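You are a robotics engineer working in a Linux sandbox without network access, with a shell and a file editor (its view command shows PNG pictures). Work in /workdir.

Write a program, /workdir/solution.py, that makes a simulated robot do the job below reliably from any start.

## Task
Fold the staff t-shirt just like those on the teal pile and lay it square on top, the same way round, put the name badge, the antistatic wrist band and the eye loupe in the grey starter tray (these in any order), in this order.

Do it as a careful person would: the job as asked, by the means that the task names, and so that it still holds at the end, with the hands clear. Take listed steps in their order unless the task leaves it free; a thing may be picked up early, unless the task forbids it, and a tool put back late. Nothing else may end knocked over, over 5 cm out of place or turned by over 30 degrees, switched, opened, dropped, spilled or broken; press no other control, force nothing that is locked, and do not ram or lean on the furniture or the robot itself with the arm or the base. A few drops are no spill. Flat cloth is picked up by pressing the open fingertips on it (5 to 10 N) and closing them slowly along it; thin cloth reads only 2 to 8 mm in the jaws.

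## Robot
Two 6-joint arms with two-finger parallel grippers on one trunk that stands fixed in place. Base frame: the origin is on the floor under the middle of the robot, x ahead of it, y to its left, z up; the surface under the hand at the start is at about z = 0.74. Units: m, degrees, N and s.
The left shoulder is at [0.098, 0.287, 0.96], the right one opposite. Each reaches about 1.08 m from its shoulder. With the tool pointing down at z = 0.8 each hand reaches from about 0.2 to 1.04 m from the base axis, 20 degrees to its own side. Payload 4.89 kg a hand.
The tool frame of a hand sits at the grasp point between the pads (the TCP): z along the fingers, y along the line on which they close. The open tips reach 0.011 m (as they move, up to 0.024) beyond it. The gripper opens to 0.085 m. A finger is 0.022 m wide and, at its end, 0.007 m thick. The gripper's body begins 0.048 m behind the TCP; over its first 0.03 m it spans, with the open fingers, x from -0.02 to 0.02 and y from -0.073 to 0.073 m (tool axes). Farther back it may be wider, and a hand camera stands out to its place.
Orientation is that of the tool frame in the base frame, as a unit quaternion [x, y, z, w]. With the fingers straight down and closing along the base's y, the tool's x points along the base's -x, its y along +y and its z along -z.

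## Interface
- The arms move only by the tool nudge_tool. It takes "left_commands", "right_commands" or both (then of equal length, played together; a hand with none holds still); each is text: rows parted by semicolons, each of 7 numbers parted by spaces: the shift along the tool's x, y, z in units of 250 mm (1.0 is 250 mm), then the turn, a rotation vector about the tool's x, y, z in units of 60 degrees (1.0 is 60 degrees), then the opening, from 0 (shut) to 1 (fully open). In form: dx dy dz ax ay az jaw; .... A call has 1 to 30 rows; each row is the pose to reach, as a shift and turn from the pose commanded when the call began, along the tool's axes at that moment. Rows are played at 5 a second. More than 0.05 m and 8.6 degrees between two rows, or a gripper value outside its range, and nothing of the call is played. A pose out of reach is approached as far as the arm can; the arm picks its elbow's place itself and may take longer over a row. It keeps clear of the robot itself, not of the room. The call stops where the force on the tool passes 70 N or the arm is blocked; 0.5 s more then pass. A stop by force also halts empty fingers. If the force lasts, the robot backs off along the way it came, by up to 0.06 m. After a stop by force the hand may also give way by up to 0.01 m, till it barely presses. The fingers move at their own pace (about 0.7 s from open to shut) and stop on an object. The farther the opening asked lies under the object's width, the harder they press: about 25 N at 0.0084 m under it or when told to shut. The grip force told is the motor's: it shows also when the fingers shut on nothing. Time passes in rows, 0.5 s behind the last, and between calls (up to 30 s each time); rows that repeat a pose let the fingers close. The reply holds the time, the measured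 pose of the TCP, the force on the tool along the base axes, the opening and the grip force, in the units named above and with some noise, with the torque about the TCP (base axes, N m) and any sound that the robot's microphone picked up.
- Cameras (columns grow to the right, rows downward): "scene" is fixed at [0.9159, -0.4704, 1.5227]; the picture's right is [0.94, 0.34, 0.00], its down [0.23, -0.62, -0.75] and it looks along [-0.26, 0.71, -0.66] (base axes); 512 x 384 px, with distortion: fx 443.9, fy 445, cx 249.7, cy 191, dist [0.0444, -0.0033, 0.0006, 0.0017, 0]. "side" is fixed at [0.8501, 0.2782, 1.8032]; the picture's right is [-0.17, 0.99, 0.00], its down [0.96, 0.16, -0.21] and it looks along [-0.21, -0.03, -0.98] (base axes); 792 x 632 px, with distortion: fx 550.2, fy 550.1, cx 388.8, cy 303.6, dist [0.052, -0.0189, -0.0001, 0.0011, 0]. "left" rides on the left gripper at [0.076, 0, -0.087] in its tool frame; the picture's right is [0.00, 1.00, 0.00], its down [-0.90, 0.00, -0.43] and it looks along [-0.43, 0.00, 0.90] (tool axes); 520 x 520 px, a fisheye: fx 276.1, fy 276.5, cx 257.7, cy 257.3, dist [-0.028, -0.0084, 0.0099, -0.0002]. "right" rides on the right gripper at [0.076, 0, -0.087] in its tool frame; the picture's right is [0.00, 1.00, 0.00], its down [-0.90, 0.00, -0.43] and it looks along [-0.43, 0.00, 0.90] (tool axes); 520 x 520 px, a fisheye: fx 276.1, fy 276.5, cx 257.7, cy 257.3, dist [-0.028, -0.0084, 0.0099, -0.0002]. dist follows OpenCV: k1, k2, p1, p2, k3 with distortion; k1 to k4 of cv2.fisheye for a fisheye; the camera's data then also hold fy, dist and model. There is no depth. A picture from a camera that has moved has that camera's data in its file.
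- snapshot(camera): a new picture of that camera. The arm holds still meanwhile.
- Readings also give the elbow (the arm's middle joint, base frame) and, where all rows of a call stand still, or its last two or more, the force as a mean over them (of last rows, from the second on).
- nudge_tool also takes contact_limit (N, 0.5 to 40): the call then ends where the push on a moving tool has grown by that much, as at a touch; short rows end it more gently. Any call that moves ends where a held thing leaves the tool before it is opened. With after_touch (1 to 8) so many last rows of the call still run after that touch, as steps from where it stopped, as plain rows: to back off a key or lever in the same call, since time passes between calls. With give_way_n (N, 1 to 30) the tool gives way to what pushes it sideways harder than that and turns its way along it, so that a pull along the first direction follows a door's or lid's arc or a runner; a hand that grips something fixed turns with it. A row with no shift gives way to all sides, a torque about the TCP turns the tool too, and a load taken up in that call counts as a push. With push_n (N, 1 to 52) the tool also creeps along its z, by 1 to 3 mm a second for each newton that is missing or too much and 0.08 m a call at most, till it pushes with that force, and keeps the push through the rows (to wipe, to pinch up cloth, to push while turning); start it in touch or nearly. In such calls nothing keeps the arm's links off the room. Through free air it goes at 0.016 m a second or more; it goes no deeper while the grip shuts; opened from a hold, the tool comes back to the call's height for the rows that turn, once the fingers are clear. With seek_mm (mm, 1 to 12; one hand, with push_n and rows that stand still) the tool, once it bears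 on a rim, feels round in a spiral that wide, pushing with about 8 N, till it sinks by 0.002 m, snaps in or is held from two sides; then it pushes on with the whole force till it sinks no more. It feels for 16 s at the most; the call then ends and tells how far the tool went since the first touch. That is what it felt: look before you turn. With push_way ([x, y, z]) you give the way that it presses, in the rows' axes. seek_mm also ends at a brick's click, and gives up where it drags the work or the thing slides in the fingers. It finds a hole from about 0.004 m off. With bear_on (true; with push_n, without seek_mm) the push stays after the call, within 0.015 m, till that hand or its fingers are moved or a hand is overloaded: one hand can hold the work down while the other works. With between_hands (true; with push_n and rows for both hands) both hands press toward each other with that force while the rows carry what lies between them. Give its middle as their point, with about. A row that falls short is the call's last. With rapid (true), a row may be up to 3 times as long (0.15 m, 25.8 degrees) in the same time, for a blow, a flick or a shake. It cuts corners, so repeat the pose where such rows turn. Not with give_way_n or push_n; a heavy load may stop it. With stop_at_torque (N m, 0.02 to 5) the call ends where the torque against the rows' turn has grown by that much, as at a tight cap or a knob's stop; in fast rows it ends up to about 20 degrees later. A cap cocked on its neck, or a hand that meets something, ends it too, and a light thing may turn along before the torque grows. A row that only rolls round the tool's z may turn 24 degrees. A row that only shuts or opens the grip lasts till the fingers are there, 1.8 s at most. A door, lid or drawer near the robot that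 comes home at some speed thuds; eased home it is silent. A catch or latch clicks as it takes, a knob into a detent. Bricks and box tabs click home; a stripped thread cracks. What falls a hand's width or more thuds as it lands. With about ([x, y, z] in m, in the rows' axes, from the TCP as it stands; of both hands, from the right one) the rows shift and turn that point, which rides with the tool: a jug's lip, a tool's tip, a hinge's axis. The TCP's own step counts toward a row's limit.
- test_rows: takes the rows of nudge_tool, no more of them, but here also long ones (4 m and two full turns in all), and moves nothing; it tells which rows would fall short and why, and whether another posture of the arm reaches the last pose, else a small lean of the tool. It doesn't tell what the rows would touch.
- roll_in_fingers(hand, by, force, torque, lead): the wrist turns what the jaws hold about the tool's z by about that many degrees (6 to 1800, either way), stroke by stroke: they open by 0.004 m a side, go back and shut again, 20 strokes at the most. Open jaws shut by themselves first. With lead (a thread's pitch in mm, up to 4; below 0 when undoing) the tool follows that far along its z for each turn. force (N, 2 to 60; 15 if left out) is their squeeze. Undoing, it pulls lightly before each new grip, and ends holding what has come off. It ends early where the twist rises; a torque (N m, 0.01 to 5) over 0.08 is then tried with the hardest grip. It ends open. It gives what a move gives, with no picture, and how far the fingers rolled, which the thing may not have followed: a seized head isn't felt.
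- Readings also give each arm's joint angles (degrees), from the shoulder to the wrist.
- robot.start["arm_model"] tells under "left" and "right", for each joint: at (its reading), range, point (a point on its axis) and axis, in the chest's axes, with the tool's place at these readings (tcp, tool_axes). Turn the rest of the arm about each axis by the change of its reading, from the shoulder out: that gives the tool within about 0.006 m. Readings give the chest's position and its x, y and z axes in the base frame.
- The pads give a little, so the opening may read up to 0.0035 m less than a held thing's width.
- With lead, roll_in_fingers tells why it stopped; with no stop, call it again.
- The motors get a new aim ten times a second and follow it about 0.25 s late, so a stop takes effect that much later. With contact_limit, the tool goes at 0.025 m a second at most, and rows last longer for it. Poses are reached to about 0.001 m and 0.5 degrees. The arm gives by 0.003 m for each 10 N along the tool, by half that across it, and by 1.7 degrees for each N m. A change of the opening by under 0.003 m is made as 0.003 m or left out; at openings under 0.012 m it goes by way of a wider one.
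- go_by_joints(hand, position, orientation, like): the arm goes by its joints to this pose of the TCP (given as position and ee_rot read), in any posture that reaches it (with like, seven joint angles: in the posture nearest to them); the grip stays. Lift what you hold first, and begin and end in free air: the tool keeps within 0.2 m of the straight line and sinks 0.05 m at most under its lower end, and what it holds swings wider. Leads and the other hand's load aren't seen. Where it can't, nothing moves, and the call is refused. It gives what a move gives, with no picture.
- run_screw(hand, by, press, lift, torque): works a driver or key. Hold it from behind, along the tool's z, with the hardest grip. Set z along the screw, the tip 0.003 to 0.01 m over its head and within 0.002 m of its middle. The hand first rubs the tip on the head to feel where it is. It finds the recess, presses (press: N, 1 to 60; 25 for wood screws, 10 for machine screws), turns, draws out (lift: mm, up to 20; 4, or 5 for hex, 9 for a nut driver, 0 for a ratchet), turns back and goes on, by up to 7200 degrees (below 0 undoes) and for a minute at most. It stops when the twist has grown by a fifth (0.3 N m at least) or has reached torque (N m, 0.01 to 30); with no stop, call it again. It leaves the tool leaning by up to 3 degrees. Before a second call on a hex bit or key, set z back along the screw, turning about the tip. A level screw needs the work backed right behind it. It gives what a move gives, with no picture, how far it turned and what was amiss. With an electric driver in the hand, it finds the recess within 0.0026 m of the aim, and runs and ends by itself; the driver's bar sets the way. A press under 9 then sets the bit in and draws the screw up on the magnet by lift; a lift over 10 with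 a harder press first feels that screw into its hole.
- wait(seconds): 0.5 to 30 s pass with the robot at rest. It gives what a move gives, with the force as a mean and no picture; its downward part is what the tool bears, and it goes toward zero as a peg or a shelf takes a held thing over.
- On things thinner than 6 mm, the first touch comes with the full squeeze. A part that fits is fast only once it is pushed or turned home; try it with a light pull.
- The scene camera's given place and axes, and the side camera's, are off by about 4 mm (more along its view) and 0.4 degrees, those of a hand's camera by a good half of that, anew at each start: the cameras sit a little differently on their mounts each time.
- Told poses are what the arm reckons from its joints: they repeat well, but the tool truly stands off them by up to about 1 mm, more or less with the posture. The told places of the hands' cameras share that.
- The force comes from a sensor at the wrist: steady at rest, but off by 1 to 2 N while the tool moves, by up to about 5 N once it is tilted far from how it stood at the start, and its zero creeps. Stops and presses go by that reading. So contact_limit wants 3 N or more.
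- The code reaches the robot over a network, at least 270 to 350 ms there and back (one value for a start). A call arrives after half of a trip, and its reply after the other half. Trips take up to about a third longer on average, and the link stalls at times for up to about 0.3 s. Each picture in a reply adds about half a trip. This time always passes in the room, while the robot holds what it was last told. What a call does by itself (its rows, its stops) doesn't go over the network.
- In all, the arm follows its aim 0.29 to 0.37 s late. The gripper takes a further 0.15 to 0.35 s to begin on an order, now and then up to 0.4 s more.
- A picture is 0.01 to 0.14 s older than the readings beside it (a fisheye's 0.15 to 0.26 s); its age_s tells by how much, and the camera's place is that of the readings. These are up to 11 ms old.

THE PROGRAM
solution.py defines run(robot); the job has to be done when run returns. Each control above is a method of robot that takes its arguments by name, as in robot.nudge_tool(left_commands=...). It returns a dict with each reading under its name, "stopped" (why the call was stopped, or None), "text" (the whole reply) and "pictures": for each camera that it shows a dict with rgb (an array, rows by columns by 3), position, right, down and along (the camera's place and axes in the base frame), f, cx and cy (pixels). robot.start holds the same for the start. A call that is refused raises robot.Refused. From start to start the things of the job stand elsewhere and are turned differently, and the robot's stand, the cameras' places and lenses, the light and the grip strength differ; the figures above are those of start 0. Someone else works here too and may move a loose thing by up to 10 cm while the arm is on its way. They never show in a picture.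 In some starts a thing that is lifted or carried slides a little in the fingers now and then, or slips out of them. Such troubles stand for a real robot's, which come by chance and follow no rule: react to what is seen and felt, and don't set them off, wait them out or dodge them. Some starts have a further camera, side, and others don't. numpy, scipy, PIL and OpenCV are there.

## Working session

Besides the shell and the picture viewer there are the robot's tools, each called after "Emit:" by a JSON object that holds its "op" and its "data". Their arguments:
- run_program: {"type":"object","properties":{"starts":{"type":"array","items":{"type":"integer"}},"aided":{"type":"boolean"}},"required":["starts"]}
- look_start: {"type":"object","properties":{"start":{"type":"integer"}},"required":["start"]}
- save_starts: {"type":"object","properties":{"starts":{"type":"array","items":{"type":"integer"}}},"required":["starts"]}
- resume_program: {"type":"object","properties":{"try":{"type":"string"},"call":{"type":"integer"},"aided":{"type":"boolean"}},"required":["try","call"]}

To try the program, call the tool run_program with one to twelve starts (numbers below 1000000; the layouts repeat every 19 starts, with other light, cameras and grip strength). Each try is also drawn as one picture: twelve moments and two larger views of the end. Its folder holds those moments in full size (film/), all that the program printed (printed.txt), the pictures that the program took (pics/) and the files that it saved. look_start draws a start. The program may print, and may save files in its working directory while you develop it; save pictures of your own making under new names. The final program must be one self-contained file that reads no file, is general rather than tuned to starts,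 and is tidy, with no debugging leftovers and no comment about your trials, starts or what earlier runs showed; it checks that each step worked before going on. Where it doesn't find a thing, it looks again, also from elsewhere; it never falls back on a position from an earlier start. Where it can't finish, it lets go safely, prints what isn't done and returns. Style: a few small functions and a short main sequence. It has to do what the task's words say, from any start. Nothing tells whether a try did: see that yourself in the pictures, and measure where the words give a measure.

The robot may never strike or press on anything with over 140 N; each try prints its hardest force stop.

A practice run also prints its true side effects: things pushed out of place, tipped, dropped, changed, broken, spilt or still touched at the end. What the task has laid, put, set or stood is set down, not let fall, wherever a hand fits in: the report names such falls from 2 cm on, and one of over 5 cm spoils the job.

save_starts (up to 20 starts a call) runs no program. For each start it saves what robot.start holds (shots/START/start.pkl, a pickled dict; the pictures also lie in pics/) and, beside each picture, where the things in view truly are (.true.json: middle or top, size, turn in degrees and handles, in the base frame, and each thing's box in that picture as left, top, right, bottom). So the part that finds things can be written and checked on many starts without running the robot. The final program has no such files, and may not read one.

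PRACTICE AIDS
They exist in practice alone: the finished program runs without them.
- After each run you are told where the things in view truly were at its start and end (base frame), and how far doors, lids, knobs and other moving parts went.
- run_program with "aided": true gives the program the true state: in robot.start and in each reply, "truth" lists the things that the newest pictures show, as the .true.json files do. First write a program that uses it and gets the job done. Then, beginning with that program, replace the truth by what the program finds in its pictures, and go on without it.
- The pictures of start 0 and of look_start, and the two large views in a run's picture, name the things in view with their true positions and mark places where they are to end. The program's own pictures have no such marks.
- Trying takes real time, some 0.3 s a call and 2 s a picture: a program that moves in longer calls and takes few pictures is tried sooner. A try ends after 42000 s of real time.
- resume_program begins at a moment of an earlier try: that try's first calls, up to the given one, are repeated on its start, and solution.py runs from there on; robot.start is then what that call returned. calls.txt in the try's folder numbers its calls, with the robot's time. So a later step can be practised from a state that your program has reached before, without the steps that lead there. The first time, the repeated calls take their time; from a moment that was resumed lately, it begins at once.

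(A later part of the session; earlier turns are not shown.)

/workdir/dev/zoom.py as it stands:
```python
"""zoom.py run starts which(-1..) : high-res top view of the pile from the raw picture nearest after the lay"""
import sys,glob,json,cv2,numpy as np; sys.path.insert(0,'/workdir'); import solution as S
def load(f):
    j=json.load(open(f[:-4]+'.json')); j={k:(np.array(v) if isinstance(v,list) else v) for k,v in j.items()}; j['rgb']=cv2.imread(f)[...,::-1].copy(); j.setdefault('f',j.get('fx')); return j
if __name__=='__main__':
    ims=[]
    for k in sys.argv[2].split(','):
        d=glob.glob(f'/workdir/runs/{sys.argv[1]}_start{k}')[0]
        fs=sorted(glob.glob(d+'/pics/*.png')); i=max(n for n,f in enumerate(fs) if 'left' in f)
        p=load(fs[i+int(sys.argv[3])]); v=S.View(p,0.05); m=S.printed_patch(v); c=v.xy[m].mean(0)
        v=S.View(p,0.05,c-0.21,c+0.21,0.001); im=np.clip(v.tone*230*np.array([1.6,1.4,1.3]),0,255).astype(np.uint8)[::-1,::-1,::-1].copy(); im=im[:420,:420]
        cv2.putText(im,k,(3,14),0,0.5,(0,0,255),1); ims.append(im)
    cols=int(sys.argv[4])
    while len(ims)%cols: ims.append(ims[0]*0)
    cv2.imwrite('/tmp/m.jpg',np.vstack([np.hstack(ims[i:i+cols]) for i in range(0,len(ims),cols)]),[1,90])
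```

```bash
cd /workdir; cat src/d_shirt.py
```

```text
# ---------------------------------------------------------------- the shirt

INSET = 0.023         # how far inside its sides a folded shirt is pinched
PILE_PLAY = 0.015, 0.03       # how far the pile may stand off its goal, sideways and lengthways


class Bench:
    """The bench's front edge, the pile, and the free lane to the left of the pile in which the shirt is folded."""

    def __init__(self, arms):
        self.front = front_edge(View(arms.look('right', (0.55, -0.18), 0.5, 12), 0))
        self.near = max(self.front + 0.055, 0.38)
        tray, things = survey_things(arms, self.front)
        if not tray:
            raise Trouble('the tray is not to be seen')
        edges = [tray.world(np.multiply(TRAY.mark, (side, -1)) / 2)[1] for side in (-1, 1)]
        self.left = min(0.24, *edges, *[frame.origin[1] - 0.035 for frame in things.values() if frame]) - 0.015
        view = View(survey(arms, (self.front + 0.2, -0.18), 0.52), 0.04)
        middle = view.xy[printed_patch(view)].mean(0)
        height = arms.feel('right', middle)
        self.pile = Pile(arms.look('right', middle + [0.02, 0], 0.36), height)
        lack = self.pile.home.origin[1] + self.pile.size[0] / 2 + 0.72 - self.left
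        self.aside = self.pile.home.origin - [0, np.clip(lack, 0, 0.09)]
        note('bench', self.front, self.left, self.pile.home.origin, self.pile.size, self.pile.height, 'lack', lack)  # DBG

    def shirt_in(self, picture, height=0.004):
        """A view of the lane, the shirt's mask in it, and the mask of where the shirt could not be told."""
        view = View(picture, height)
        eye, xy = picture['position'], view.xy
        at_top = xy + (eye[:2] - xy) * self.pile.height / (eye[2] - TABLE)
        hidden = self.pile.covers(xy, 0.01) | self.pile.covers(at_top, 0.01) | (xy[..., 1] > self.left + 0.014)
        return view, view.cloth(hidden), hidden | ~view.seen


def survey(arms, xy, height=0.46):
    """A picture from the right hand, with the left one out of the way."""
    away = np.array([0.45, 0.3, 1.08])
    arms.go({'left': dict(at=(arms.place('left') + away) / 2)},
            {'left': dict(at=away, yaw=0), 'right': dict(at=above(xy, height), yaw=0, tilt=9, jaw=1)}, {'rows': 2})
    return arms.picture('right')


def slide_pile(arms, pile, goal):
    """Push the pile squarely by its lowest shirt, with the open fingers, until it is seen at the goal."""
    for _ in range(4):
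        off = pile.home.local(goal) - pile.home.local(pile.frame.origin)
        axis = np.argmax(np.abs(off) / PILE_PLAY)
        if abs(off[axis]) < PILE_PLAY[axis]:
            return
        way = np.sign(off[axis]) * pile.home.axes[axis]
        start, end = (pile.frame.origin + way * (shift - pile.size[axis] / 2) for shift in (-0.04, abs(off[axis]) - 0.007))
        rot = reaching('right', [above(start, 0.14), above(start, 0)], wrap(heading(way) - 45, 180) + 45, 18, heading(way))
        arms.go({'right': dict(at=above(start, 0.14), rot=rot, jaw=1)},
                {'right': dict(at=above(start, -0.005), rot=rot), 'step': 0.025},
                {'right': dict(at=above(end, -0.005), rot=rot), 'step': 0.015})
        arms.go(*[{'right': dict(at=above(end - way * 0.025, height), rot=rot)} for height in (-0.002, 0.14)])
        there = pile.frame.origin + way * abs(off[axis])
        pile.follow(arms.look('right', there + [0.02, 0], 0.36), there)
        log('slid', pile.frame.origin - goal, round(pile.frame.down, 1))  # DBG
    raise Trouble('the pile does not slide')


def hang(arms, bench, hand, y):
    """Lift the shirt in one hand until it hangs clear of the bench; returns the x at which it hangs."""
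    x = min(bench.front + 0.25, 0.74)
    rest = {'left': dict(at=[0.45, 0.3, 1.08]), 'right': dict(at=[0.5, -0.45, 1.08])}
    arms.go({**rest, hand: dict(at=[x - 0.02, arms.place(hand)[1] / 2 - 0.04, 1.1], yaw=-30 * SIDE[hand])},
            {hand: dict(at=[x, y, 1.53], tilt=72)}, {'rows': 3})
    arms.check(hand)
    return x


def trail(arms, bench):
    """Hang the shirt from the right hand and draw it out over the bench; returns the spot that hung lowest."""
    x = hang(arms, bench, 'right', 0.03)
    if V['drop']:  # DBG
        V['drop'] -= 1; arms.go({'right': dict(jaw=0.5), 'rows': 6}); arms.check('right')  # DBG
    arms.go({'right': dict(at=[x, -0.42, 1.12], yaw=10, tilt=21), 'left': dict(at=[x - 0.02, 0.08, 1.02], yaw=0, jaw=1)})
    arms.check('right')
    view, cloth, _ = bench.shirt_in(arms.picture('left'))
    spot = tip_of(view, cloth, (x, 9))
    show('trail', view, cloth, points=[spot[0]])  # DBG
    if spot[0][1] > -0.16:
        return spot
    arms.go({'right': dict(at=[x, -0.44, 0.8])})
    arms.let_go('right')
    return tip_of(*bench.shirt_in(survey(arms, (x, -0.2)))[:2], (x, 9))


def stretch(arms, most):
    """Move the right hand away from the left until the cloth between them is taut; returns their distance."""
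    left = arms.place('left')
    arms.go({'right': dict(at=left + most * unit(arms.place('right') - left), rot=arms.rot('right'))}, contact_limit=3.5)
    arms.check('left', 'right')
    return np.linalg.norm(arms.place('right') - left)


def lay_diagonal(arms, bench):
    """Spread the shirt between the hands and lay it down, the left hand holding on; returns its Frame if face up."""
    x, y = np.clip(bench.front + 0.48, 0.77, 0.99), min(0.2, bench.left + 0.02)
    span = min(0.67, np.linalg.norm(arms.place('left') - arms.place('right')) + 0.06)
    arms.go({'left': dict(at=arms.place('left') + [0, 0, 0.25])},
            {'left': dict(at=[x, y, 1.23], yaw=-70, tilt=45), 'right': dict(at=[x, y - span, 1.23], yaw=40, tilt=45)})
    span = stretch(arms, 0.74)
    arms.go({'left': dict(at=[x, y, 1.14], tilt=45), 'right': dict(at=[x, y - span, 1.14], tilt=45)},
            {'left': dict(at=[x - 0.39, y, 0.79]), 'right': dict(at=[x - 0.39, y - span + 0.01, 0.81])})
    arms.let_go('right')
    view, cloth, blind = bench.shirt_in(arms.look('right', (x - 0.17, y - 0.45), 0.42, 6))
    top = [*mirrored([NECK, COLLAR, SHOULDER]), (0, 0.02), NECK, *SLEEVE]
    shirt, miss = match_outline(view, cloth, blind, top, Frame((x - 0.09, y - 0.61), 136), 0.12, 24)
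    if cloth.sum() * view.cell ** 2 < 0.05:
        raise Trouble('the shirt has slid off the bench')
    log('diagonal', miss, len(view.lettering(cloth)[0]))  # DBG
    show('diagonal', view, cloth, [shirt.world(top)], [shirt.world((0.14, 0.058))])  # DBG
    return shirt if miss < 0.008 and len(view.lettering(cloth)[0]) > 60 else None


def first_hold(arms, bench):
    """Where to pick the shirt up: by a cuff if a sleeve lies open, else by what sticks out most."""
    view, cloth, blind = bench.shirt_in(survey(arms, (bench.near + 0.15, -0.15), 0.52), 0.01)
    x, y = np.moveaxis(view.xy, -1, 0)
    spot = cuff_of(view, cloth, blind) or lobe(view, cloth, (x > bench.front + 0.02) & (y < bench.left))
    show('heap', view, cloth, points=[spot[0]])  # DBG
    return spot


def take_by_side(arms, bench):
    """From any heap, end with the left hand on a corner of the hem and the right on the shoulder above it.

    A shirt held by a cuff hangs lowest by the opposite corner of the hem.
    """
    spot, across = first_hold(arms, bench)
    for _ in range(8):
        arms.pinch(right=(above(spot, 0.008), across))
        spot, across = trail(arms, bench)
        if not arms.holds('right'):
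            continue
        arms.yaw['left'] = -60
        arms.pinch(left=(above(spot, 0.004), across))
        shirt = lay_diagonal(arms, bench)
        if shirt:
            arms.yaw['right'] = 90
            arms.pinch(right=(above(shirt.world((0.14, 0.058)), 0.004), shirt.down + 90))
            return
        arms.go({'left': dict(at=above(arms.place('left'), 0.015))})
        arms.let_go('left')
        spot, across = first_hold(arms, bench)
    raise Trouble('the shirt does not open out')


def lay_flat(arms, bench):
    """Lay the shirt on its face along the lane, with the held side and its sleeve folded onto the back."""
    near, hem, x = bench.near, bench.left - 0.005, min(bench.near + 0.5, 1.03)
    arms.go({'left': dict(at=[x - 0.3, hem, 1.1], yaw=-90), 'right': dict(at=[x - 0.15, hem - 0.55, 1.05], yaw=90)},
            {'left': dict(at=[x - 0.1, hem, 1.33], tilt=60), 'right': dict(at=[x - 0.1, hem - 0.58, 1.26], tilt=60)})
    y = hem - np.sqrt((stretch(arms, 0.66) - 0.025) ** 2 - 0.07 ** 2)

    def both(x, z, tilt, step=0.044):
        return {'left': dict(at=[x, hem, z + 0.07], tilt=tilt), 'right': dict(at=[x, y, z], tilt=tilt), 'step': step}
    arms.go(both(x, 1.25, 75), {'rows': 3}, both(x - 0.02, 1.2, 75), both(near + 0.22, 0.98, 45, 0.035),
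            both(near, 0.755, 30, 0.03), {'left': dict(at=[near + 0.088, hem - 0.008, 0.755]), 'step': 0.02})
    arms.check('left', 'right')
    arms.let_go('left', comb=(0.035, 0))
    view, cloth, _ = bench.shirt_in(arms.picture('left'))
    spot, _ = tip_of(view, cloth, (near - 0.08, hem + 0.08))
    show('corner', view, cloth, points=[spot])  # DBG
    arms.pinch(left=(above(spot, 0.008), 0))
    ends = {'left': spot[1] + 0.004, 'right': y - 0.004}
    arms.go(*[{hand: dict(at=[near + ahead, ends[hand], z], tilt=21) for hand in SIDE} | {'step': 0.03}
              for ahead, z in ((0.12, 0.91), (0.12, 0.91), (0.07, 0.81), (0, 0.755))])
    arms.check('left', 'right')
    arms.let_go('left', 'right')


def fold_over(arms, goals, height, comb, lean=0):
    """Carry pinched cloth up over its crease and down to the goals, the left hand leaning as asked; leave it there."""
    up, down = {'step': 0.033}, {'step': 0.03}
    for hand, goal in goals.items():
        start, tilt = arms.place(hand)[:2], lean * (hand == 'left')
        up[hand] = dict(at=above((start + goal) / 2, 0.44 * np.linalg.norm(goal - start)), tilt=tilt)
        down[hand] = dict(at=above(goal, height), tilt=tilt)
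    arms.go(up, down)
    arms.check(*goals)
    arms.let_go(*goals, opening=0.5, comb=comb)


def fold_side(arms, bench):
    """Fold the flat shirt's far side and sleeve onto its back; returns a Frame at the middle of the strip."""
    view, cloth, blind = bench.shirt_in(survey(arms, (bench.near + 0.19, bench.left - 0.42)))
    side = [*SLEEVE, HEM, (-0.05, HEM[1])]
    shirt, miss = match_outline(view, cloth, blind, side, Frame((bench.near + 0.14, bench.left - 0.69), 90), 0.07, 12)
    show('flat', view, cloth, [shirt.world(side)])  # DBG
    width, span = bench.pile.size[0] - 0.01, (0.08, 0.62)
    crease = edge(shirt, view.xy[cloth], 0, -1, span)
    log('flat', miss, round(shirt.down), 'crease', crease)  # DBG
    if miss > 0.009 or len(view.lettering(cloth)[0]) > 60 or np.abs(crease + width / 2).max() > 0.05:
        raise Trouble('the shirt does not lie flat on its face')
    ends = shirt.world(np.transpose([crease + width / 2, span]))
    strip = Frame(ends.mean(0), heading(ends[1] - ends[0]))
    cuff, across = tip_of(view, cloth, shirt.world(np.add(CUFF_TOP, (0.08, -0.015))))
    corner, _ = tip_of(view, cloth, shirt.world(np.add(HEM, 0.06)))
    arms.yaw.update(left=-90, right=0)
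    arms.pinch(left=(above(corner, 0.004), strip.down + 90), right=(above(cuff, 0.004), across))
    goals = {hand: strip.world(strip.local(spot) * (-1, 1) + (width + slack, 0))
             for hand, spot, slack in (('left', corner, 0), ('right', cuff, 0.055))}
    fold_over(arms, goals, 0.018, -0.04 * strip.axes[0])
    return strip


class Folded:
    """A folded shirt as it is seen: a Frame at its middle, its widths at both ends, its length and its flaws."""

    def __init__(self, view, cloth, guess):
        self.points, self.frame = view.xy[cloth], guess
        for _ in range(3):
            top, bottom = np.percentile(self.frame.local(self.points)[:, 1], (0.15, 99))
            span = top + 0.07, bottom - 0.03
            low, high = (edge(self.frame, self.points, 0, sign, span) for sign in (-1, 1))
            end = edge(self.frame, self.points, 1, 1, (low[1] + 0.03, high[1] - 0.03))
            slant = np.degrees(np.diff(low + high)[0] / np.diff(span)[0] / 2)
            self.frame = Frame(self.frame.world((np.mean([low, high]), (top + end.mean()) / 2)), self.frame.down - slant)
        self.widths, self.length, self.skew = high - low, end.mean() - top, end[1] - end[0]
        self.sticking = (np.abs(self.frame.local(self.points)) - (self.widths.mean() / 2, self.length / 2)).max()
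        self.letters = np.vstack(view.lettering(cloth))

    def sides(self, v):
        """Where the left hand and the right pinch it at this level."""
        return np.array([edge(self.frame, self.points, 0, sign, (v - 0.02, v + 0.02)).mean() - sign * INSET
                         for sign in (-1, 1)])

    def corners(self, inside):
        """The spots for both hands, this far inside the end that is away from the collar."""
        us = self.sides(self.length / 2 - 0.04)
        return dict(zip(SIDE, np.transpose([us, edge(self.frame, self.points, 1, 1, us) - inside])))


def look_at(arms, bench, guess, tag):
    view, cloth, _ = bench.shirt_in(survey(arms, (guess.origin[0] + 0.03, guess.origin[1]), 0.42), 0.01)
    show(tag, view, cloth)  # DBG
    folded = Folded(view, cloth, guess)
    log(tag, round(folded.frame.down), 'w', folded.widths, 'l', folded.length, 'skew', folded.skew, 'out', folded.sticking)  # DBG
    return folded


def take_across(arms, frame, spots, height, opening):
    """Pinch a folded shirt at two spots, closing along its length."""
    arms.pinch(opening, 0.003, **{hand: (above(frame.world(spot), height), frame.down + 180 * (spot[1] > 0))
                                  for hand, spot in spots.items()})


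def fold_hem(arms, strip):
    """Fold the strip's hem up to its shoulders; returns a Frame at about the middle of what that makes.

    Lifting the hem first draws the shoulders a hand's width nearer, into the left hand's reach.
    """
    spots, top = strip.corners(0.014), -strip.length / 2
    take_across(arms, strip.frame, spots, 0.007, 0.5)
    arms.go({hand: dict(at=arms.place(hand) + [0, 0, 0.215], tilt=21 * (hand == 'left')) for hand in SIDE} | {'step': 0.03})
    shift = strip.sides(top + 0.1).mean() - np.mean([u for u, _ in spots.values()])
    goals = {hand: strip.frame.world((u + shift - 0.003 * SIDE[hand], top + V['goal'])) for hand, (u, _) in spots.items()}
    fold_over(arms, goals, 0.025, -0.06 * strip.frame.axes[1], 21)
    return Frame(strip.frame.world((0, top + 0.26)), strip.frame.down)


def draw_aside(arms, bench, folded):
    """Draw the folded shirt by its fold to the lane's left end, to make room for the pile; returns its new Frame."""
    spots = folded.corners(0.018)
    take_across(arms, folded.frame, spots, 0.012, 0.5)
    goal = Frame((folded.frame.origin[0], bench.left - 0.01 - folded.length / 2), 90)
    arms.go(*[{hand: dict(at=above(frame.world(spots[hand] + (0, shift)), height), tilt=12 * (hand == 'left')) for hand in SIDE} | {'step': 0.03}
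              for frame, shift, height in ((folded.frame, 0.02, 0.04), (goal, -0.045, 0.035), (goal, -0.02, 0.02))])
    arms.check('left', 'right')
    arms.let_go('left', 'right', opening=0.5, comb=(0, 0.025))
    return goal


def pile_place(bench, folded):
    """Where the pile is beside the folded shirt, with its far corners in the left hand's reach."""
    y = folded.frame.origin[1] - (folded.length + bench.pile.size[0]) / 2 - 0.035
    x, home = np.sqrt(0.95 ** 2 - (0.3 - y) ** 2) - 0.06, bench.pile.home.origin[0]
    return np.array([np.clip(x, home - 0.09, home), y])


def abreast(middle, across, span, height, step=0.03, tilt=15, toward=None):
    """A leg that takes both hands to the ends of a level bar, which points from the left hand to the right."""
    half = span / 2 * ray(across)
    return {'left': dict(at=above(middle - half, height), yaw=across, tilt=tilt, toward=toward),
            'right': dict(at=above(middle + half, height), yaw=across), 'step': step}


def lay_on_pile(arms, pile, folded):
    """Hang the folded shirt by its shoulders and the hem on them, and lay it face up with its collar past the pile's end.

    Returns how far along the pile its fold then lies.
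    """
    depth, gap = max(2 * folded.length - 0.66 + V['bite'], 0.08), V['gap']      # from the collar to just past the hem
    v, drop = depth - gap / 2 - folded.length / 2, folded.length - depth + 0.012
    us = folded.sides(v + 0.02)
    take_across(arms, folded.frame, {hand: (u, v) for hand, u in zip(SIDE, us)}, 0.014, gap / 0.085)
    span, first, last = np.ptp(us), folded.frame.down - 90, wrap(pile.frame.down + 90)
    end, high = -V['past'] - pile.size[1] / 2, pile.height + drop + 0.06
    lifted, start = folded.frame.world((0, v + 0.17)), pile.frame.world((0, end + drop + 0.02))
    arms.go(abreast(folded.frame.world((us.mean(), v + 0.09)), first, span, 0.17), abreast(lifted, first, span, high), {'rows': 3})
    arms.check('left', 'right')
    arms.go(*[abreast(lifted + (start - lifted) * t, first + (last - first) * t, span, high) for t in np.linspace(0, 1, 4)], {'rows': 5})
    arms.check('left', 'right')
    arms.go(*[abreast(pile.frame.world((0, end + short)), last, span, pile.height + height, 0.022)
              for short, height in ((drop + 0.02, drop + 0.01), (drop - 0.06, drop - 0.05), (0.25 * drop, 0.25 * drop + 0.035), (0, V['low']))])
    arms.check('left', 'right')
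    arms.let_go('left', 'right', opening=0.6, comb=-V['comb'] * pile.frame.axes[1])
    return end + drop - 0.01


def draw_back(arms, pile, folded, level):
    """Draw the shirt on the pile back by its fold, which pulls its shoulders out flat, until it lies square."""
    span, across = folded.widths[1] - 2 * INSET, wrap(pile.frame.down + 90)
    arms.yaw.update(left=across, right=across)
    arms.pinch(0.6, 0.003, **{hand: (above(pile.frame.world((SIDE[hand] * span / 2, level - 0.018)), pile.height + 0.018),
                                     pile.frame.down - 180) for hand in SIDE})
    goal = pile.size[1] / 2 - 0.023 + (folded.length - 0.362) / 2
    arms.go(*[abreast(pile.frame.world((0, v)), across, span, pile.height + height, 0.02, 27, across - 60)
              for v, height in ((level, 0.035), (goal - 0.02, 0.032), (goal, 0.02))])
    arms.check('left', 'right')
    arms.let_go('left', 'right', opening=0.5, comb=0.025 * pile.frame.axes[1])


def report(arms, pile):  # DBG
    view = View(survey(arms, pile.frame.origin + [0.02, 0], 0.38), pile.height + 0.008)  # DBG
    box, cloth = np.array([[1, 1], [1, -1], [-1, -1], [-1, 1], [1, 1]]) / 2, view.cloth()  # DBG
    show('laid', view, cloth, [pile.frame.world(box * pile.size)])  # DBG
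    local, white = pile.frame.local(view.xy[cloth]), pile.frame.local(view.lettering(cloth)[1])  # DBG
    log('laid over', -local.min(0) - pile.size / 2, local.max(0) - pile.size / 2, 'print', *([white.mean(0), round(np.degrees(np.polyfit(*white.T, 1)[0]))] if len(white) > 50 else []))  # DBG


def fold_onto_pile(arms, bench):
    slide_pile(arms, bench.pile, bench.aside)
    take_by_side(arms, bench)
    lay_flat(arms, bench)
    strip = look_at(arms, bench, fold_side(arms, bench), 'strip')
    folded = look_at(arms, bench, fold_hem(arms, strip), 'double')
    folded = look_at(arms, bench, draw_aside(arms, bench, folded), 'aside')
    place, home = pile_place(bench, folded), bench.pile.home.origin
    for goal in (home[0], place[1]), place:
        slide_pile(arms, bench.pile, goal)
    level = lay_on_pile(arms, bench.pile, folded)
    report(arms, bench.pile)  # DBG
    draw_back(arms, bench.pile, folded, level)
    report(arms, bench.pile)  # DBG
    for goal in (home[0], place[1]), home:
        slide_pile(arms, bench.pile, goal)


def clear_lane(arms, bench):
    """After a mishap, put the shirt down in the lane, off the pile, and free the hands."""
    pile = bench.pile
    holder = next((hand for hand in ('right', 'left') if arms.holds(hand)), None)
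    arms.let_go(*[hand for hand in SIDE if hand != holder])
    if not holder:
        return
    y = bench.left - 0.15
    x = hang(arms, bench, holder, y)
    arms.go({holder: dict(at=[x, y - 0.05, TABLE + 0.12])})
    arms.let_go(holder)
```

```bash
cd /workdir; cat src/e_things.py; echo ------; cat src/x5.py; echo ------; cat src/x6.py; echo ------; cat src/x9.py; echo -----; cat dev/ed.py; cat dev/build.py
```

```text
# ---------------------------------------------------------------- the small things

class Thing(NamedTuple):
    width: float      # between the jaws
    height: float
    mark: tuple       # size of the part by which it is recognised
    contrast: float   # how much that part stands out at least
    slot: tuple = ()  # its place in the tray


TRAY = Thing(0.13, 0.03, (0.138, 0.198), 0.45)
THINGS = {'name badge': Thing(0.024, 0.016, (0.024, 0.07), 0.63, (-0.029, -0.048)),
          'wrist band': Thing(0.056, 0.019, (0.056, 0.056), 0.3, (0.014, 0.012)),
          'eye loupe': Thing(0.037, 0.034, (0.024, 0.024), 0.5, (-0.016, 0.065))}
CARRY = 0.04          # how high above its place in the tray a small thing is carried


def likeness(view, name, in_tray):
    """How much each spot looks like this thing's mark."""
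    red, green, blue = np.moveaxis(view.tone, -1, 0)
    if name == 'wrist band':
        return np.clip((blue / green - 1.2) / 0.5, 0, 1)
    if name == 'eye loupe':
        return np.clip((blue / red - 1.17) / 0.08, 0, 1) * np.clip(green / 0.15 - 2, 0, 1) * (blue > green)
    if in_tray:
        return 2 * np.log(ndimage.grey_closing(green, 7))
    coolness = np.where((green < 1.12 * red) & (green > 0.3), blue / red, 1)
    if name == 'name badge':
        coolness /= cv2.medianBlur(np.clip(150 * coolness, 1, 255).astype(np.uint8), 71) / 150
    return np.clip((coolness - 1.02) / 0.08, 0, 1)


def stencil(name, angle, cell):
    """Weights that compare a thing's mark, turned by an angle, with what lies around it."""
    size = np.array(THINGS.get(name, TRAY).mark)
    half = int((np.hypot(*size) / 2 + 0.012) / cell)
    grid = np.stack(np.mgrid[-half:half + 1, -half:half + 1], -1) * cell
    out = (np.abs(Frame((0, 0), angle).local(grid)) - size / 2).max(-1)
    if size[0] == size[1]:
        out = np.linalg.norm(grid, axis=-1) - size[0] / 2
    if name == 'wrist band':
        out = np.maximum(out, -0.006 - out)
    inside, around = out <= 0, (out > 0) & (out < 0.01)
    return inside / inside.sum() - around / around.sum()


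def find(picture, name, centre, reach, tray=None, in_tray=False):
    """The Frame of a thing within reach of a place, outside a tray or in it; None if it is not there."""
    thing, cell = THINGS.get(name, TRAY), 0.001 if name in THINGS else CELL
    view = View(picture, thing.height, np.subtract(centre, reach + 0.11), np.add(centre, reach + 0.11), cell)
    score = likeness(view, name, in_tray).astype(np.float32) * view.seen
    allowed = (np.abs(view.xy - centre) < reach).all(-1)
    if tray:
        out = (np.abs(tray.local(view.xy)) - np.array(TRAY.mark) / 2).max(-1)
        allowed &= out < -0.01 if in_tray else out > 0.008
    trials = []
    for angle in range(0, 180, 2) if thing.mark[0] < thing.mark[1] else [90]:
        contrast = cv2.GaussianBlur(cv2.filter2D(score, -1, stencil(name, angle, cell)), (0, 0), 1) * allowed
        trials.append((contrast.max(), angle, *view.xy.reshape(-1, 2)[contrast.argmax()]))
    contrast, angle, *middle = max(trials)
    find.contrast, find.frame = contrast, Frame(middle, angle)  # DBG
    note(name, in_tray, contrast, np.array(middle), angle)  # DBG
    return Frame(middle, angle) if contrast > thing.contrast else None


def survey_things(arms, front):
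    """The tray, and each thing that is not in it with its Frame, or None if it is not seen from anywhere."""
    for x, y, height in (0.27, 0.26, 0.3), (0.16, 0.2, 0.24), (0.36, 0.2, 0.24):
        picture = arms.look('left', (front + x, y), height)
        tray, outside = find(picture, 'tray', (front + 0.3, 0.29), 0.24), dict.fromkeys(THINGS)
        for name in THINGS if tray else ():
            outside[name] = find(picture, name, (front + 0.27, 0.29), 0.25, tray)
            if not outside[name] and find(picture, name, tray.origin, 0.11, tray, in_tray=True):
                del outside[name]
        if not outside or any(outside.values()):
            break
    return tray, outside


def holding(thing, xy, floor, yaw, tilt, lean):
    """The pose of a hand that has a thing between its pads, with the fingertips just clear of the floor."""
    rot = tool(yaw, tilt, yaw) * Rotation.from_euler('x', lean, degrees=True)
    across, closing, along = rot.as_matrix().T
    low = 0.002 + 0.011 * abs(across[2]) + (thing.width / 2 + 0.012) * abs(closing[2])
    return above(xy, floor + thing.height / 2) + along * (low - thing.height / 2) / along[2], rot


def plan_carry(name, lying, tray, turn):
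    """The least leaning pair of poses in which the left hand can take a thing and set it in the tray."""
    thing = THINGS[name]
    yaws = [lying.down - 180, lying.down] if thing.mark[0] < thing.mark[1] else [turn - 90]
    choices = [(abs(tilt) + 3 * abs(lean) + abs(yaw + 90) / 10, yaw, tilt, lean)
               for yaw in yaws for tilt in range(-54, 1, 3) for lean in range(-21, 22, 3)]
    for _, yaw, tilt, lean in sorted(choices):
        take = holding(thing, lying.origin, 0, yaw, tilt, lean)
        put = holding(thing, tray.world(thing.slot), 0.004, tray.down - 180, tilt, lean)
        if all(fits('left', p + [0, 0, lift], rot) for p, rot in (take, put) for lift in (0, 0.1)):
            return take, put
    raise Trouble(f'the {name} is out of reach')


def approach(arms, name, lying, tray, turn):
    """Hover over a thing until it is seen to lie where the hand is about to take it; returns the two poses."""
    for _ in range(3):
        (p, rot), _ = plan_carry(name, lying, tray, turn)
        arms.go({'left': dict(at=p - rot.apply([0, 0, 0.02]) + [0, 0, 0.1], rot=rot, jaw=1)}, {'rows': 2})
        was, lying = lying, find(arms.picture('left'), name, lying.origin, 0.12, tray)
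        if not lying:
            break
        if np.linalg.norm(lying.origin - was.origin) < 0.02:
            return plan_carry(name, lying, tray, turn)
    raise Trouble(f'the {name} is no longer where it was')


def set_down(arms, p, rot):
    """Carry the held thing over a pose and lower it until it touches; returns how far above the pose that was."""
    arms.go({'left': dict(at=[*arms.place('left')[:2], p[2] + CARRY], rot=arms.rot('left')), 'step': 0.02},
            {'left': dict(at=p + [0, 0, CARRY], rot=rot), 'step': 0.025}, {'rows': 2})
    arms.go({'left': dict(at=p - [0, 0, 0.004], rot=rot), 'step': 0.004}, contact_limit=3.5)
    return arms.place('left')[2] - p[2]


def put_in_tray(arms, name, lying, tray, turn):
    width = THINGS[name].width
    take, put = approach(arms, name, lying, tray, turn)
    arms.go({'left': dict(at=take[0] + [0, 0, 0.04], rot=take[1], jaw=min(1, (width + 0.026) / 0.085)), 'rows': 4})
    if arms.go({'left': dict(at=take[0], rot=take[1]), 'step': 0.005}, contact_limit=6):
        raise Trouble(f'something is in the way of the fingers at the {name}')
    arms.go({'left': dict(jaw=(width - 0.012) / 0.085), 'rows': 4})
    if abs(arms.width('left') - width) > 0.008:
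        raise Trouble(f'the {name} is not in the jaws')
    if set_down(arms, *put) > 0.02:
        set_down(arms, *take)
        raise Trouble(f'something is in the way of the {name} in the tray')
    arms.let_go('left', opening=(width + 0.012) / 0.085)


def fill_tray(arms, front):
    """Put the small things in the tray; returns the names of those that are not seen in it in the end."""
    tries = dict.fromkeys(THINGS, 0)
    while True:
        tray, outside = survey_things(arms, front)
        name = min((name for name in outside if outside[name] and tries[name] < 5), key=tries.get, default=None)
        if not name:
            return list(outside)
        try:
            put_in_tray(arms, name, outside[name], tray, (0, 0, 40, -40, 75)[tries[name]])
        except Trouble as trouble:
            print(f'{name}: {trouble}')
            arms.let_go('left', opening=min(1, max(arms.width('left'), THINGS[name].width) / 0.085 + 0.15))
        tries[name] += 1
------


def run(robot):
    arms = Arms(robot)
    try:
        front = front_edge(View(arms.look('right', (0.55, -0.18), 0.5, 12), 0))
        arms.look('right', (front + 0.2, -0.3), 0.3)
        print(fill_tray(arms, front))
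    except Exception as e:
        import traceback
        print('FAILED', repr(e)[:200], [f.lineno for f in traceback.extract_tb(e.__traceback__)])
------


import os
START = int(os.getcwd().split('start')[-1]) if 'start' in os.getcwd() else 0
V = dict(drop=0, short=0.055, gap=0.075, bite=0.055)


def run(robot):
    arms = Arms(robot)
    try:
        bench = Bench(arms)
        for attempt in range(2):
            try:
                fold_onto_pile(arms, bench)
                break
            except Trouble as trouble:
                print('TROUBLE', trouble)
                if arms.state['time_s'] > 70:
                    break
                clear_lane(arms, bench)
    except Exception as e:
        import traceback
        print('FAILED', repr(e)[:200], [f.lineno for f in traceback.extract_tb(e.__traceback__)])
------
V = dict(drop=0, gap=0.08, bite=0.028, past=0.025, low=0.0, comb=0.035)


def run(robot):
    arms = Arms(robot)
    pile = Pile.__new__(Pile)
    pile.height, pile.size, pile.frame = 0.038, np.array([0.284, 0.356]), Frame((0.644, -0.338), 181.3)
    bench = Bench.__new__(Bench)
    bench.front, bench.left, bench.near, bench.pile = 0.526, 0.225, 0.581, pile
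    folded = look_at(arms, bench, Frame((0.69, 0.03), 90), 'aside')
    level = lay_on_pile(arms, bench.pile, folded)
    log('level', level)
    report(arms, bench.pile)
    draw_back(arms, bench.pile, folded, level)
    report(arms, bench.pile)
-----
def sub(path, old, new):
    s=open(path).read(); assert s.count(old)==1,(path,old,s.count(old)); open(path,'w').write(s.replace(old,new))
def between(path, a, b, new):
    s=open(path).read(); i=s.index(a); j=s.index(b,i+1) if b else len(s); open(path,'w').write(s[:i]+new+s[j:])
c='/workdir/src/c_see.py'; d='/workdir/src/d_shirt.py'; b='/workdir/src/b_arm.py'; x='/workdir/src/x6.py'; m='/workdir/dev/m1.py'
import sys,re
def build(parts,final=False,out='/workdir/solution.py'):
    s=''.join(open('/workdir/src/'+p+'.py').read() for p in parts)
    if final:
        s=re.sub(r'# DBG-BEGIN.*?# DBG-END\n\n\n','',s,flags=re.S)
        s=''.join(l for l in s.splitlines(True) if not l.rstrip().endswith('# DBG'))
    open(out,'w').write(s.rstrip()+'\n')
if __name__=='__main__':
    a=sys.argv[1:]; final='--final' in a; a=[x for x in a if x!='--final']; build(['a_head','dbg']+a,final)
```

```bash
cd /workdir; cat dev/m1.py; echo ------; cat dev/pair.py; echo -----; cat dev/paths.py; echo ----; cat dev/sheet.py; echo ----; cat dev/z3.py; ls runs | tail -30; cat runs/039*/printed.txt
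```

```text
"""Dry run of the shirt's motions with made-up sightings; with --rec writes src/x8.py, which has the robot test the paths."""
import sys,os; sys.path.insert(0,'/workdir'); import solution as S, numpy as np, cam, inspect
from mock import Mock,X0
from t4 import truths,N
os.makedirs('/tmp/mock',exist_ok=True); os.chdir('/tmp/mock'); S.QUIET=True; S.show=lambda *a,**k:None; S.report=lambda a,p:S.survey(a,p.frame.origin+[0.02,0],0.38)
S.log=lambda *a:print('    ',*[np.round(x,3) if not isinstance(x,str) else x for x in a]) if a[0] in('x',) else None
PY={1:-.619,2:-.596,10:-.617,13:-.618,15:-.605,16:-.627,17:-.564,18:-.534}
sp=S.slide_pile; play=S.Arms.play; REC=[]
def rec(a,paths,**o):
    who=[f.function for f in inspect.stack()[1:6] if f.function not in('go','rec','slide','<lambda>')][:2]
    n=len(next(iter(paths.values()))); idx=np.unique(np.linspace(0,n-1,min(n,12)).astype(int))
    if who[0]!='press' and set(f.function for f in inspect.stack()[1:8])&set(os.environ.get('ONLY','run').split(',')):
        out={}
        for h in S.SIDE:
            P=[(a.place(h),a.rot(h))]+[paths[h][i][:2] if h in paths else (a.place(h),a.rot(h)) for i in idx]
            out[h]=[np.round([*(p-r.apply([0,0,S.TIP])),*r.as_quat()],3).tolist() for p,r in P]
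        REC.append((k,'/'.join(who),out))
    return play(a,paths,**o)
S.Arms.play=rec
for k in [int(a) for a in sys.argv[1:] if a[0]!='-']:
    k%=19; m=Mock(k,'--rec' in sys.argv); x0=m.x0; T=truths(k); own=T['teal staff t-shirt']['own_corners']; st={}
    S.front_edge=lambda v:x0
    S.find=lambda p,n,*a,**kw:S.Frame((T[N[n]].get('centre') or T[N[n]]['top'])[:2],T[N[n]]['yaw']%180)
    S.lobe=lambda v,c,a:(np.array(own[2][:2]),145)
    S.cuff_of=lambda *a:None
    def tip(v,c,t):
        if t[1]==9: return np.array([min(x0+0.25,0.74),0.03]),10
        f=st['flat']; return (f.world((0.338,0.192)),f.down) if f.local(t)[1]<0.4 else (f.world((0.222,0.68)),f.down+45)
    S.tip_of=lambda v,c,t:(np.array([t[0]+0.12,t[1]-0.09]),0) if t[0]<max(x0+0.055,0.38) and t[1]!=9 else tip(v,c,t)
    S.Folded.shoulder=lambda s,u:0.03-s.length/2
    def mo(v,c,b,p,g,s,t): st['n']=st.get('n',0)+1; st['flat']=g; return g,0
    S.match_outline=mo
    S.View.cloth=lambda s,w=None:np.ones(s.seen.shape,bool); S.log=S.log
    S.View.lettering=lambda s,c:[np.zeros((100*(st['n']%2),2))]*2
    S.printed_patch=lambda v:np.linalg.norm(v.xy-[x0+.23,-.63],axis=-1)<.1
    def init(s,*p): s.height=0.039; s.frame=S.Frame((x0+.226,PY.get(k,-.634)),181); s.size=np.array([.283,.353]); s.home=s.frame
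    S.Pile.__init__=init
    def slide(a,p,g): st['goal']=g; sp(a,p,g)
    S.slide_pile=slide
    def locate(s,v,w): s.frame=S.Frame(w,181)
    S.Pile.follow=locate
    S.edge=lambda f,p,ax,sg,span:np.array([1,1])*sg*(0.143 if p is not None else float(os.environ.get('HALF',0.126)) if ax==0 else st['len']/2)
    def fo(s,v,c,g):
        st['len']=0.37 if 'len' in st else 0.67
        s.frame=g; s.points=None; s.widths=np.array([.27,.27]); s.length=st['len']; s.skew=s.sticking=0
    S.Folded.__init__=fo
    S.V.update(eval(os.environ.get('VAR','{}')))
    print('== start',k,x0); S.run(m); print('time',round(m.t),'calls',m.n)
if '--rec' in sys.argv:
    open('/workdir/src/x8.py','w').write('REC = '+repr(REC)+'''
import re, os
def run(robot):
    s = robot.start
    part = 0
    for k, who, out in REC:
        c = {}
        for h, P in out.items():
            back = Rotation.from_quat(s[h + '_ee_rot']).inv()
            c[h + '_commands'] = '; '.join(' '.join('%.4f' % v for v in [*back.apply(np.array(p[:3]) - s[h + '_position']) / 0.25, *(back * Rotation.from_quat(p[3:])).as_rotvec(degrees=True) / 60, 0.5]) for p in P)
        try:
            t = robot.test_rows(**c)['text']
        except robot.Refused as e:
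            t = 'REFUSED short ' + str(e)
        open('trace.txt', 'a').write(repr((k, who, t, out['left'][-1][:3], out['right'][-1][:3])) + '\\n')
''')
    print(len(REC))
------
import sys,glob,re,numpy as np; sys.path.insert(0,'/workdir/dev')
from kin import fk,ik,Rot,AM
RAD=np.array([.06,.055,.055,.042,.042,.042,.045,.03])
def caps(h,q):
    P,R,pts,ax=fk(h,q); off=pts[1]-pts[0]; e2=pts[3]+off*0.95
    return np.array([(pts[0],pts[1]),(pts[1],e2),(e2,pts[3]),(pts[3],pts[4]),(pts[4],pts[5]),(pts[5],pts[6]),(pts[6],P-R[:,2]*0.06),(P+R@[0.076,0,-0.087],P+R@[0.04,0,-0.11])])
def gap(ql,qr):
    t=np.linspace(0,1,14)[None,:,None]
    a,b=[c[:,:1]+(c[:,1:]-c[:,:1])*t for c in(caps('left',ql),caps('right',qr))]
    d=np.linalg.norm(a[:,None,:,None]-b[None,:,None],axis=-1).min((2,3))-RAD[:,None]-RAD[None]
    return d.min(),np.unravel_index(d.argmin(),d.shape)
def solve(h,p,r,q=None):
    if q is None:
        q=np.array(AM[h]['at'],float); P0,R0,_,_=fk(h,q); r0=Rot.from_matrix(R0); d=(r0.inv()*r).as_rotvec()
        for t in (0.25,0.5,0.75): q,e,_=ik(h,P0+(np.array(p)-P0)*t,r0*Rot.from_rotvec(d*t),q,25)
    return ik(h,np.array(p),r,q,25)[0]
if __name__=='__main__':
    exec(open('/workdir/src/x8.py').readline()); rows=[]
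    for k,who,out in REC:
        q={h:None for h in out}; G=[]
        for i in range(len(out['left'])):
            for h in out: q[h]=solve(h,out[h][i][:3],Rot.from_quat(out[h][i][3:]),q[h])
            G.append((*gap(q['left'],q['right']),out['left'][i][:3],out['right'][i][:3]))
        g=min(G); rows.append((round(g[0],3),tuple(map(int,g[1])),k,who,g[2],g[3]))
    for r in sorted(rows)[:int(sys.argv[1])]: print(*r)
-----
import sys,glob,re
R=[eval(l) for f in glob.glob(f'/workdir/runs/{sys.argv[1]}_start*/trace.txt') for l in open(f)]
for r in sorted(R,key=lambda r:(r[1],r[0])):
    if r[2]!='every row is in reach':
        print(r[0],r[1],' | '.join(re.sub(r' would fall short: row|\(\d is at the shoulder\)|; (no|another).*|short by | m and.*| hand','',l) for l in r[2].split('\n'))[:150],r[3],r[4])
print(len(R))
----
import sys,glob,cv2,numpy as np
# sheet.py run tags cols [scale] [y_left y_right]: crops of the saved top views, one per start and tag
run,tags,cols=sys.argv[1],sys.argv[2].split(','),int(sys.argv[3]); sc=float(sys.argv[4]) if len(sys.argv)>4 else 1
yl,yr=(float(sys.argv[5]),float(sys.argv[6])) if len(sys.argv)>6 else (0.35,-0.85)
X0=[.425,.425,.225,.425,.325,.475,.475,.475,.475,.425,.425,.325,.525,.225,.475,.225,.425,.425,.375]
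ims=[]
for d in sorted(sum([glob.glob(f'/workdir/runs/{r}*') for r in run.split(',')],[])):
    k=int(d.split('start')[1].split('_')[0]); x0=X0[k%19]
    for f in sorted(sum([glob.glob(d+f'/v*_{t}.png') for t in tags],[])):
        im=cv2.imread(f); r=int((1.35-x0-0.7)/0.002); im=im[r:r+375,int((0.62-yl)/0.002):int((0.62-yr)/0.002)]
        im=cv2.resize(im,None,fx=sc,fy=sc,interpolation=cv2.INTER_AREA if sc<1 else cv2.INTER_CUBIC); cv2.putText(im,d.split('/')[-1].replace('start','')+' '+f.split('/')[-1][1:-4],(3,14),0,0.5,(0,0,255),1); ims.append(im)
while len(ims)%cols: ims.append(ims[0]*0)
cv2.imwrite('/tmp/m.jpg',np.vstack([np.hstack(ims[i:i+cols]) for i in range(0,len(ims),cols)]),[1,88])
----
"""z3.py dir pic:cx,cy[,h] ... : high-res top views (0.46 m) from raw hand pictures"""
import sys,glob,cv2,numpy as np; sys.path.insert(0,'/workdir'); sys.path.insert(0,'/workdir/dev'); import solution as S
from zoom import load
def top(f,c,h,half=0.25,cell=0.0011):
    v=S.View(load(f),h,c-half,c+half,cell); m=v.teal(); k=110/np.median(v.tone[m],0)*np.array([.5,1,1.15]) if m.sum()>100 else 200
    return np.clip(v.tone*k,0,255).astype(np.uint8)[::-1,::-1,::-1].copy()[:int(2*half/cell)-1,:int(2*half/cell)-1]
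if __name__=='__main__':
    d=glob.glob(f'/workdir/runs/{sys.argv[1]}*')[0]; fs=sorted(glob.glob(d+'/pics/*_right.png')); ims=[]
    for a in sys.argv[2:]:
        i,c=a.split(':'); c=[float(x) for x in c.split(',')]; ims.append(top(fs[int(i)],np.array(c[:2]),c[2]))
    cv2.imwrite('/tmp/m.jpg',np.hstack(ims),[1,92])
022_start442
022_start454
023_start0
024_start456
024_start458
024_start460
024_start461
024_start462
024_start465
024_start467
024_start476
024_start483
024_start487
024_start490
024_start493
025_start487
026_start487
027_start487
028_start487
029_start487
030_start487
031_start487
032_start487
033_start487
034_start487
035_start0
036_start0
037_start0
038_start487
039_start487
aside 91 w [0.286, 0.28] l 0.37 skew -0.005 out 0.008
pinch 5.9 7.2
level 0.061
laid over [0.018, 0.055] [0.006, 0.007] print [0.01, -0.072] 5
pinch 4.3 7.2
laid over [0.017, -0.019] [0.009, 0.015] print [-0.011, 0.062] 0
```

```bash
cd /workdir; cat runs/039*/trace.txt | cut -c1-330 | tail -50; python3 dev/z3.py 039 -3:0.70,0.03,0.015 -2:0.70,-0.33,0.055 -1:0.66,-0.33,0.055
```

```text
   t=259.9/4 l[0.45, 0.3, 1.104] f[0.2, 0.1, -0.7] w42.8 r[0.717, 0.028, 1.184] f[-0.2, 0.6, 0.1] w85.1  
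        own [[0.656, -0.096, 0.76], [0.79, -0.093, 0.772], [0.657, -0.039, 0.767], [0.742, -0.003, 0.744]] neck [0.683, -0.154, 0.742] open 0.29 top 0.794 corners [[0.816, -0.147, 0.746], [0.816, 0.197, 0.755], [0.546, 0.193, 0.749], [0.563, -0.149, 0.748]]
   t=264.8/29 l[0.57, -0.102, 0.778] f[0.6, -0.2, 0.1] w79.9 r[0.812, -0.098, 0.781] f[0.1, 0.5, -0.3] w80.5  
        own [[0.656, -0.097, 0.76], [0.791, -0.091, 0.771], [0.657, -0.039, 0.767], [0.742, -0.003, 0.744]] neck [0.683, -0.154, 0.742] open 0.29 top 0.784 corners [[0.816, -0.147, 0.746], [0.816, 0.197, 0.755], [0.546, 0.193, 0.749], [0.563, -0.149, 0.749]]
   t=270.5/260 l[0.57, -0.101, 0.774] f[1.0, 1.8, 8.3] w5.9 r[0.811, -0.098, 0.773] f[-0.5, 0.6, 7.0] w7.2 {'push_n': 7, 'push_way': [0.0, -0.001, 1.0]} 
        own [[0.657, -0.114, 0.763], [0.788, -0.099, 0.767], [0.658, -0.058, 0.766], [0.743, -0.021, 0.744]] neck [0.682, -0.151, 0.757] open 0.27 top 0.781 corners [[0.81, -0.133, 0.751], [0.82, 0.176, 0.756], [0.549, 0.176, 0.75], [0.576, -0.141, 0.764]]
   t=275.0/443 l[0.56, 0.071, 1.131] f[1.8, 0.2, 0.3] w5.6 r[0.8, 0.07, 1.129] f[-1.1, 0.8, -1.0] w6.5  
        own [[0.646, 0.094, 1.118], [0.78, 0.069, 1.117], [0.654, 0.091, 1.027], [0.732, 0.069, 1.009]] neck [0.681, 0.019, 1.097] open 0.08 top 1.129 corners [[0.829, 0.109, 0.844], [0.56, 0.104, 0.856], [0.575, 0.025, 1.105], [0.806, 0.039, 1.105]]
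   t=281.3/657 l[0.546, -0.214, 1.134] f[-0.2, 0.0, 0.4] w5.2 r[0.556, -0.461, 1.136] f[0.4, 1.0, -1.7] w6.5  
        own [[0.571, -0.301, 1.12], [0.553, -0.438, 1.128], [0.576, -0.31, 1.023], [0.543, -0.383, 1.007]] neck [0.502, -0.333, 1.096] open 0.08 top 1.132 corners [[0.59, -0.21, 0.86], [0.515, -0.221, 1.103], [0.506, -0.439, 1.112], [0.593, -0.479, 0.846]]
   t=286.8/850 l[0.836, -0.205, 0.801] f[0.6, -0.5, 4.2] w5.6 r[0.85, -0.456, 0.805] f[-0.5, 0.9, 1.7] w6.8  
        own [[0.863, -0.293, 0.797], [0.85, -0.433, 0.797], [0.771, -0.309, 0.784], [0.758, -0.381, 0.795]] neck [0.833, -0.327, 0.818] open 0.24 top 0.842 corners [[0.853, -0.476, 0.787], [0.84, -0.191, 0.781], [0.584, -0.206, 0.795], [0.59, -0.481, 0.796]]
   t=290.3/954 l[0.851, -0.189, 0.893] f[1.7, 0.4, 1.4] w51.1 r[0.886, -0.455, 0.903] f[0.4, 1.1, -1.1] w51.1  
        own [[0.849, -0.301, 0.749], [0.865, -0.427, 0.749], [0.762, -0.31, 0.784], [0.751, -0.383, 0.793]] neck [0.868, -0.327, 0.742] open 0.26 top 0.822 corners [[0.868, -0.479, 0.747], [0.866, -0.209, 0.768], [0.573, -0.21, 0.795], [0.583, -0.486, 0.795]]
   t=295.7/961 l[0.453, 0.302, 1.104] f[0.3, -0.1, -0.2] w51.1 r[0.659, -0.338, 1.143] f[0.3, 0.6, -0.8] w85.1  
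        own [[0.849, -0.301, 0.749], [0.865, -0.427, 0.749], [0.762, -0.31, 0.784], [0.751, -0.383, 0.793]] neck [0.868, -0.327, 0.742] open 0.26 top 0.822 corners [[0.868, -0.479, 0.748], [0.866, -0.209, 0.768], [0.573, -0.21, 0.795], [0.583, -0.486, 0.795]]
   t=300.9/982 l[0.598, -0.221, 0.821] f[0.8, 0.0, 0.5] w51.1 r[0.602, -0.456, 0.823] f[0.2, 0.8, -0.1] w51.1  
        own [[0.849, -0.301, 0.749], [0.865, -0.427, 0.749], [0.762, -0.31, 0.784], [0.751, -0.383, 0.793]] neck [0.868, -0.327, 0.742] open 0.26 top 0.821 corners [[0.868, -0.479, 0.748], [0.866, -0.209, 0.768], [0.573, -0.21, 0.793], [0.583, -0.486, 0.794]]
   t=310.2/1309 l[0.599, -0.222, 0.811] f[0.4, 0.1, 7.4] w4.3 r[0.603, -0.455, 0.812] f[-1.0, 0.9, 7.2] w7.2 {'push_n': 7, 'push_way': [-0.0021, 0.0021, 1.0]} 
        own [[0.851, -0.299, 0.751], [0.864, -0.428, 0.75], [0.762, -0.31, 0.784], [0.75, -0.383, 0.793]] neck [0.868, -0.33, 0.742] open 0.25 top 0.817 corners [[0.867, -0.48, 0.748], [0.859, -0.206, 0.771], [0.585, -0.213, 0.781], [0.599, -0.491, 0.784]]
   t=313.1/1413 l[0.491, -0.218, 0.816] f[-0.4, -1.5, -1.9] w4.3 r[0.488, -0.459, 0.819] f[1.0, 1.4, 0.0] w6.8  
        own [[0.763, -0.296, 0.788], [0.774, -0.437, 0.794], [0.662, -0.312, 0.784], [0.643, -0.384, 0.792]] neck [0.776, -0.332, 0.787] open 0.27 top 0.827 corners [[0.788, -0.486, 0.788], [0.761, -0.187, 0.778], [0.468, -0.216, 0.787], [0.489, -0.494, 0.789]]
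   t=316.4/1518 l[0.489, -0.205, 0.909] f[-1.4, -0.3, -2.3] w42.5 r[0.462, -0.459, 0.918] f[0.3, 0.6, -0.9] w42.8  
        own [[0.763, -0.296, 0.788], [0.773, -0.438, 0.793], [0.662, -0.312, 0.784], [0.643, -0.384, 0.792]] neck [0.775, -0.332, 0.787] open 0.28 top 0.826 corners [[0.788, -0.487, 0.787], [0.761, -0.188, 0.777], [0.46, -0.218, 0.792], [0.469, -0.488, 0.794]]
   t=321.5/1522 l[0.448, 0.299, 1.105] f[0.7, -0.9, 0.2] w42.5 r[0.66, -0.337, 1.144] f[-0.5, 0.6, -0.7] w85.1  
        own [[0.763, -0.296, 0.788], [0.773, -0.438, 0.793], [0.662, -0.312, 0.784], [0.643, -0.384, 0.792]] neck [0.775, -0.332, 0.787] open 0.28 top 0.826 corners [[0.788, -0.487, 0.787], [0.761, -0.188, 0.777], [0.46, -0.218, 0.792], [0.469, -0.488, 0.794]]
```

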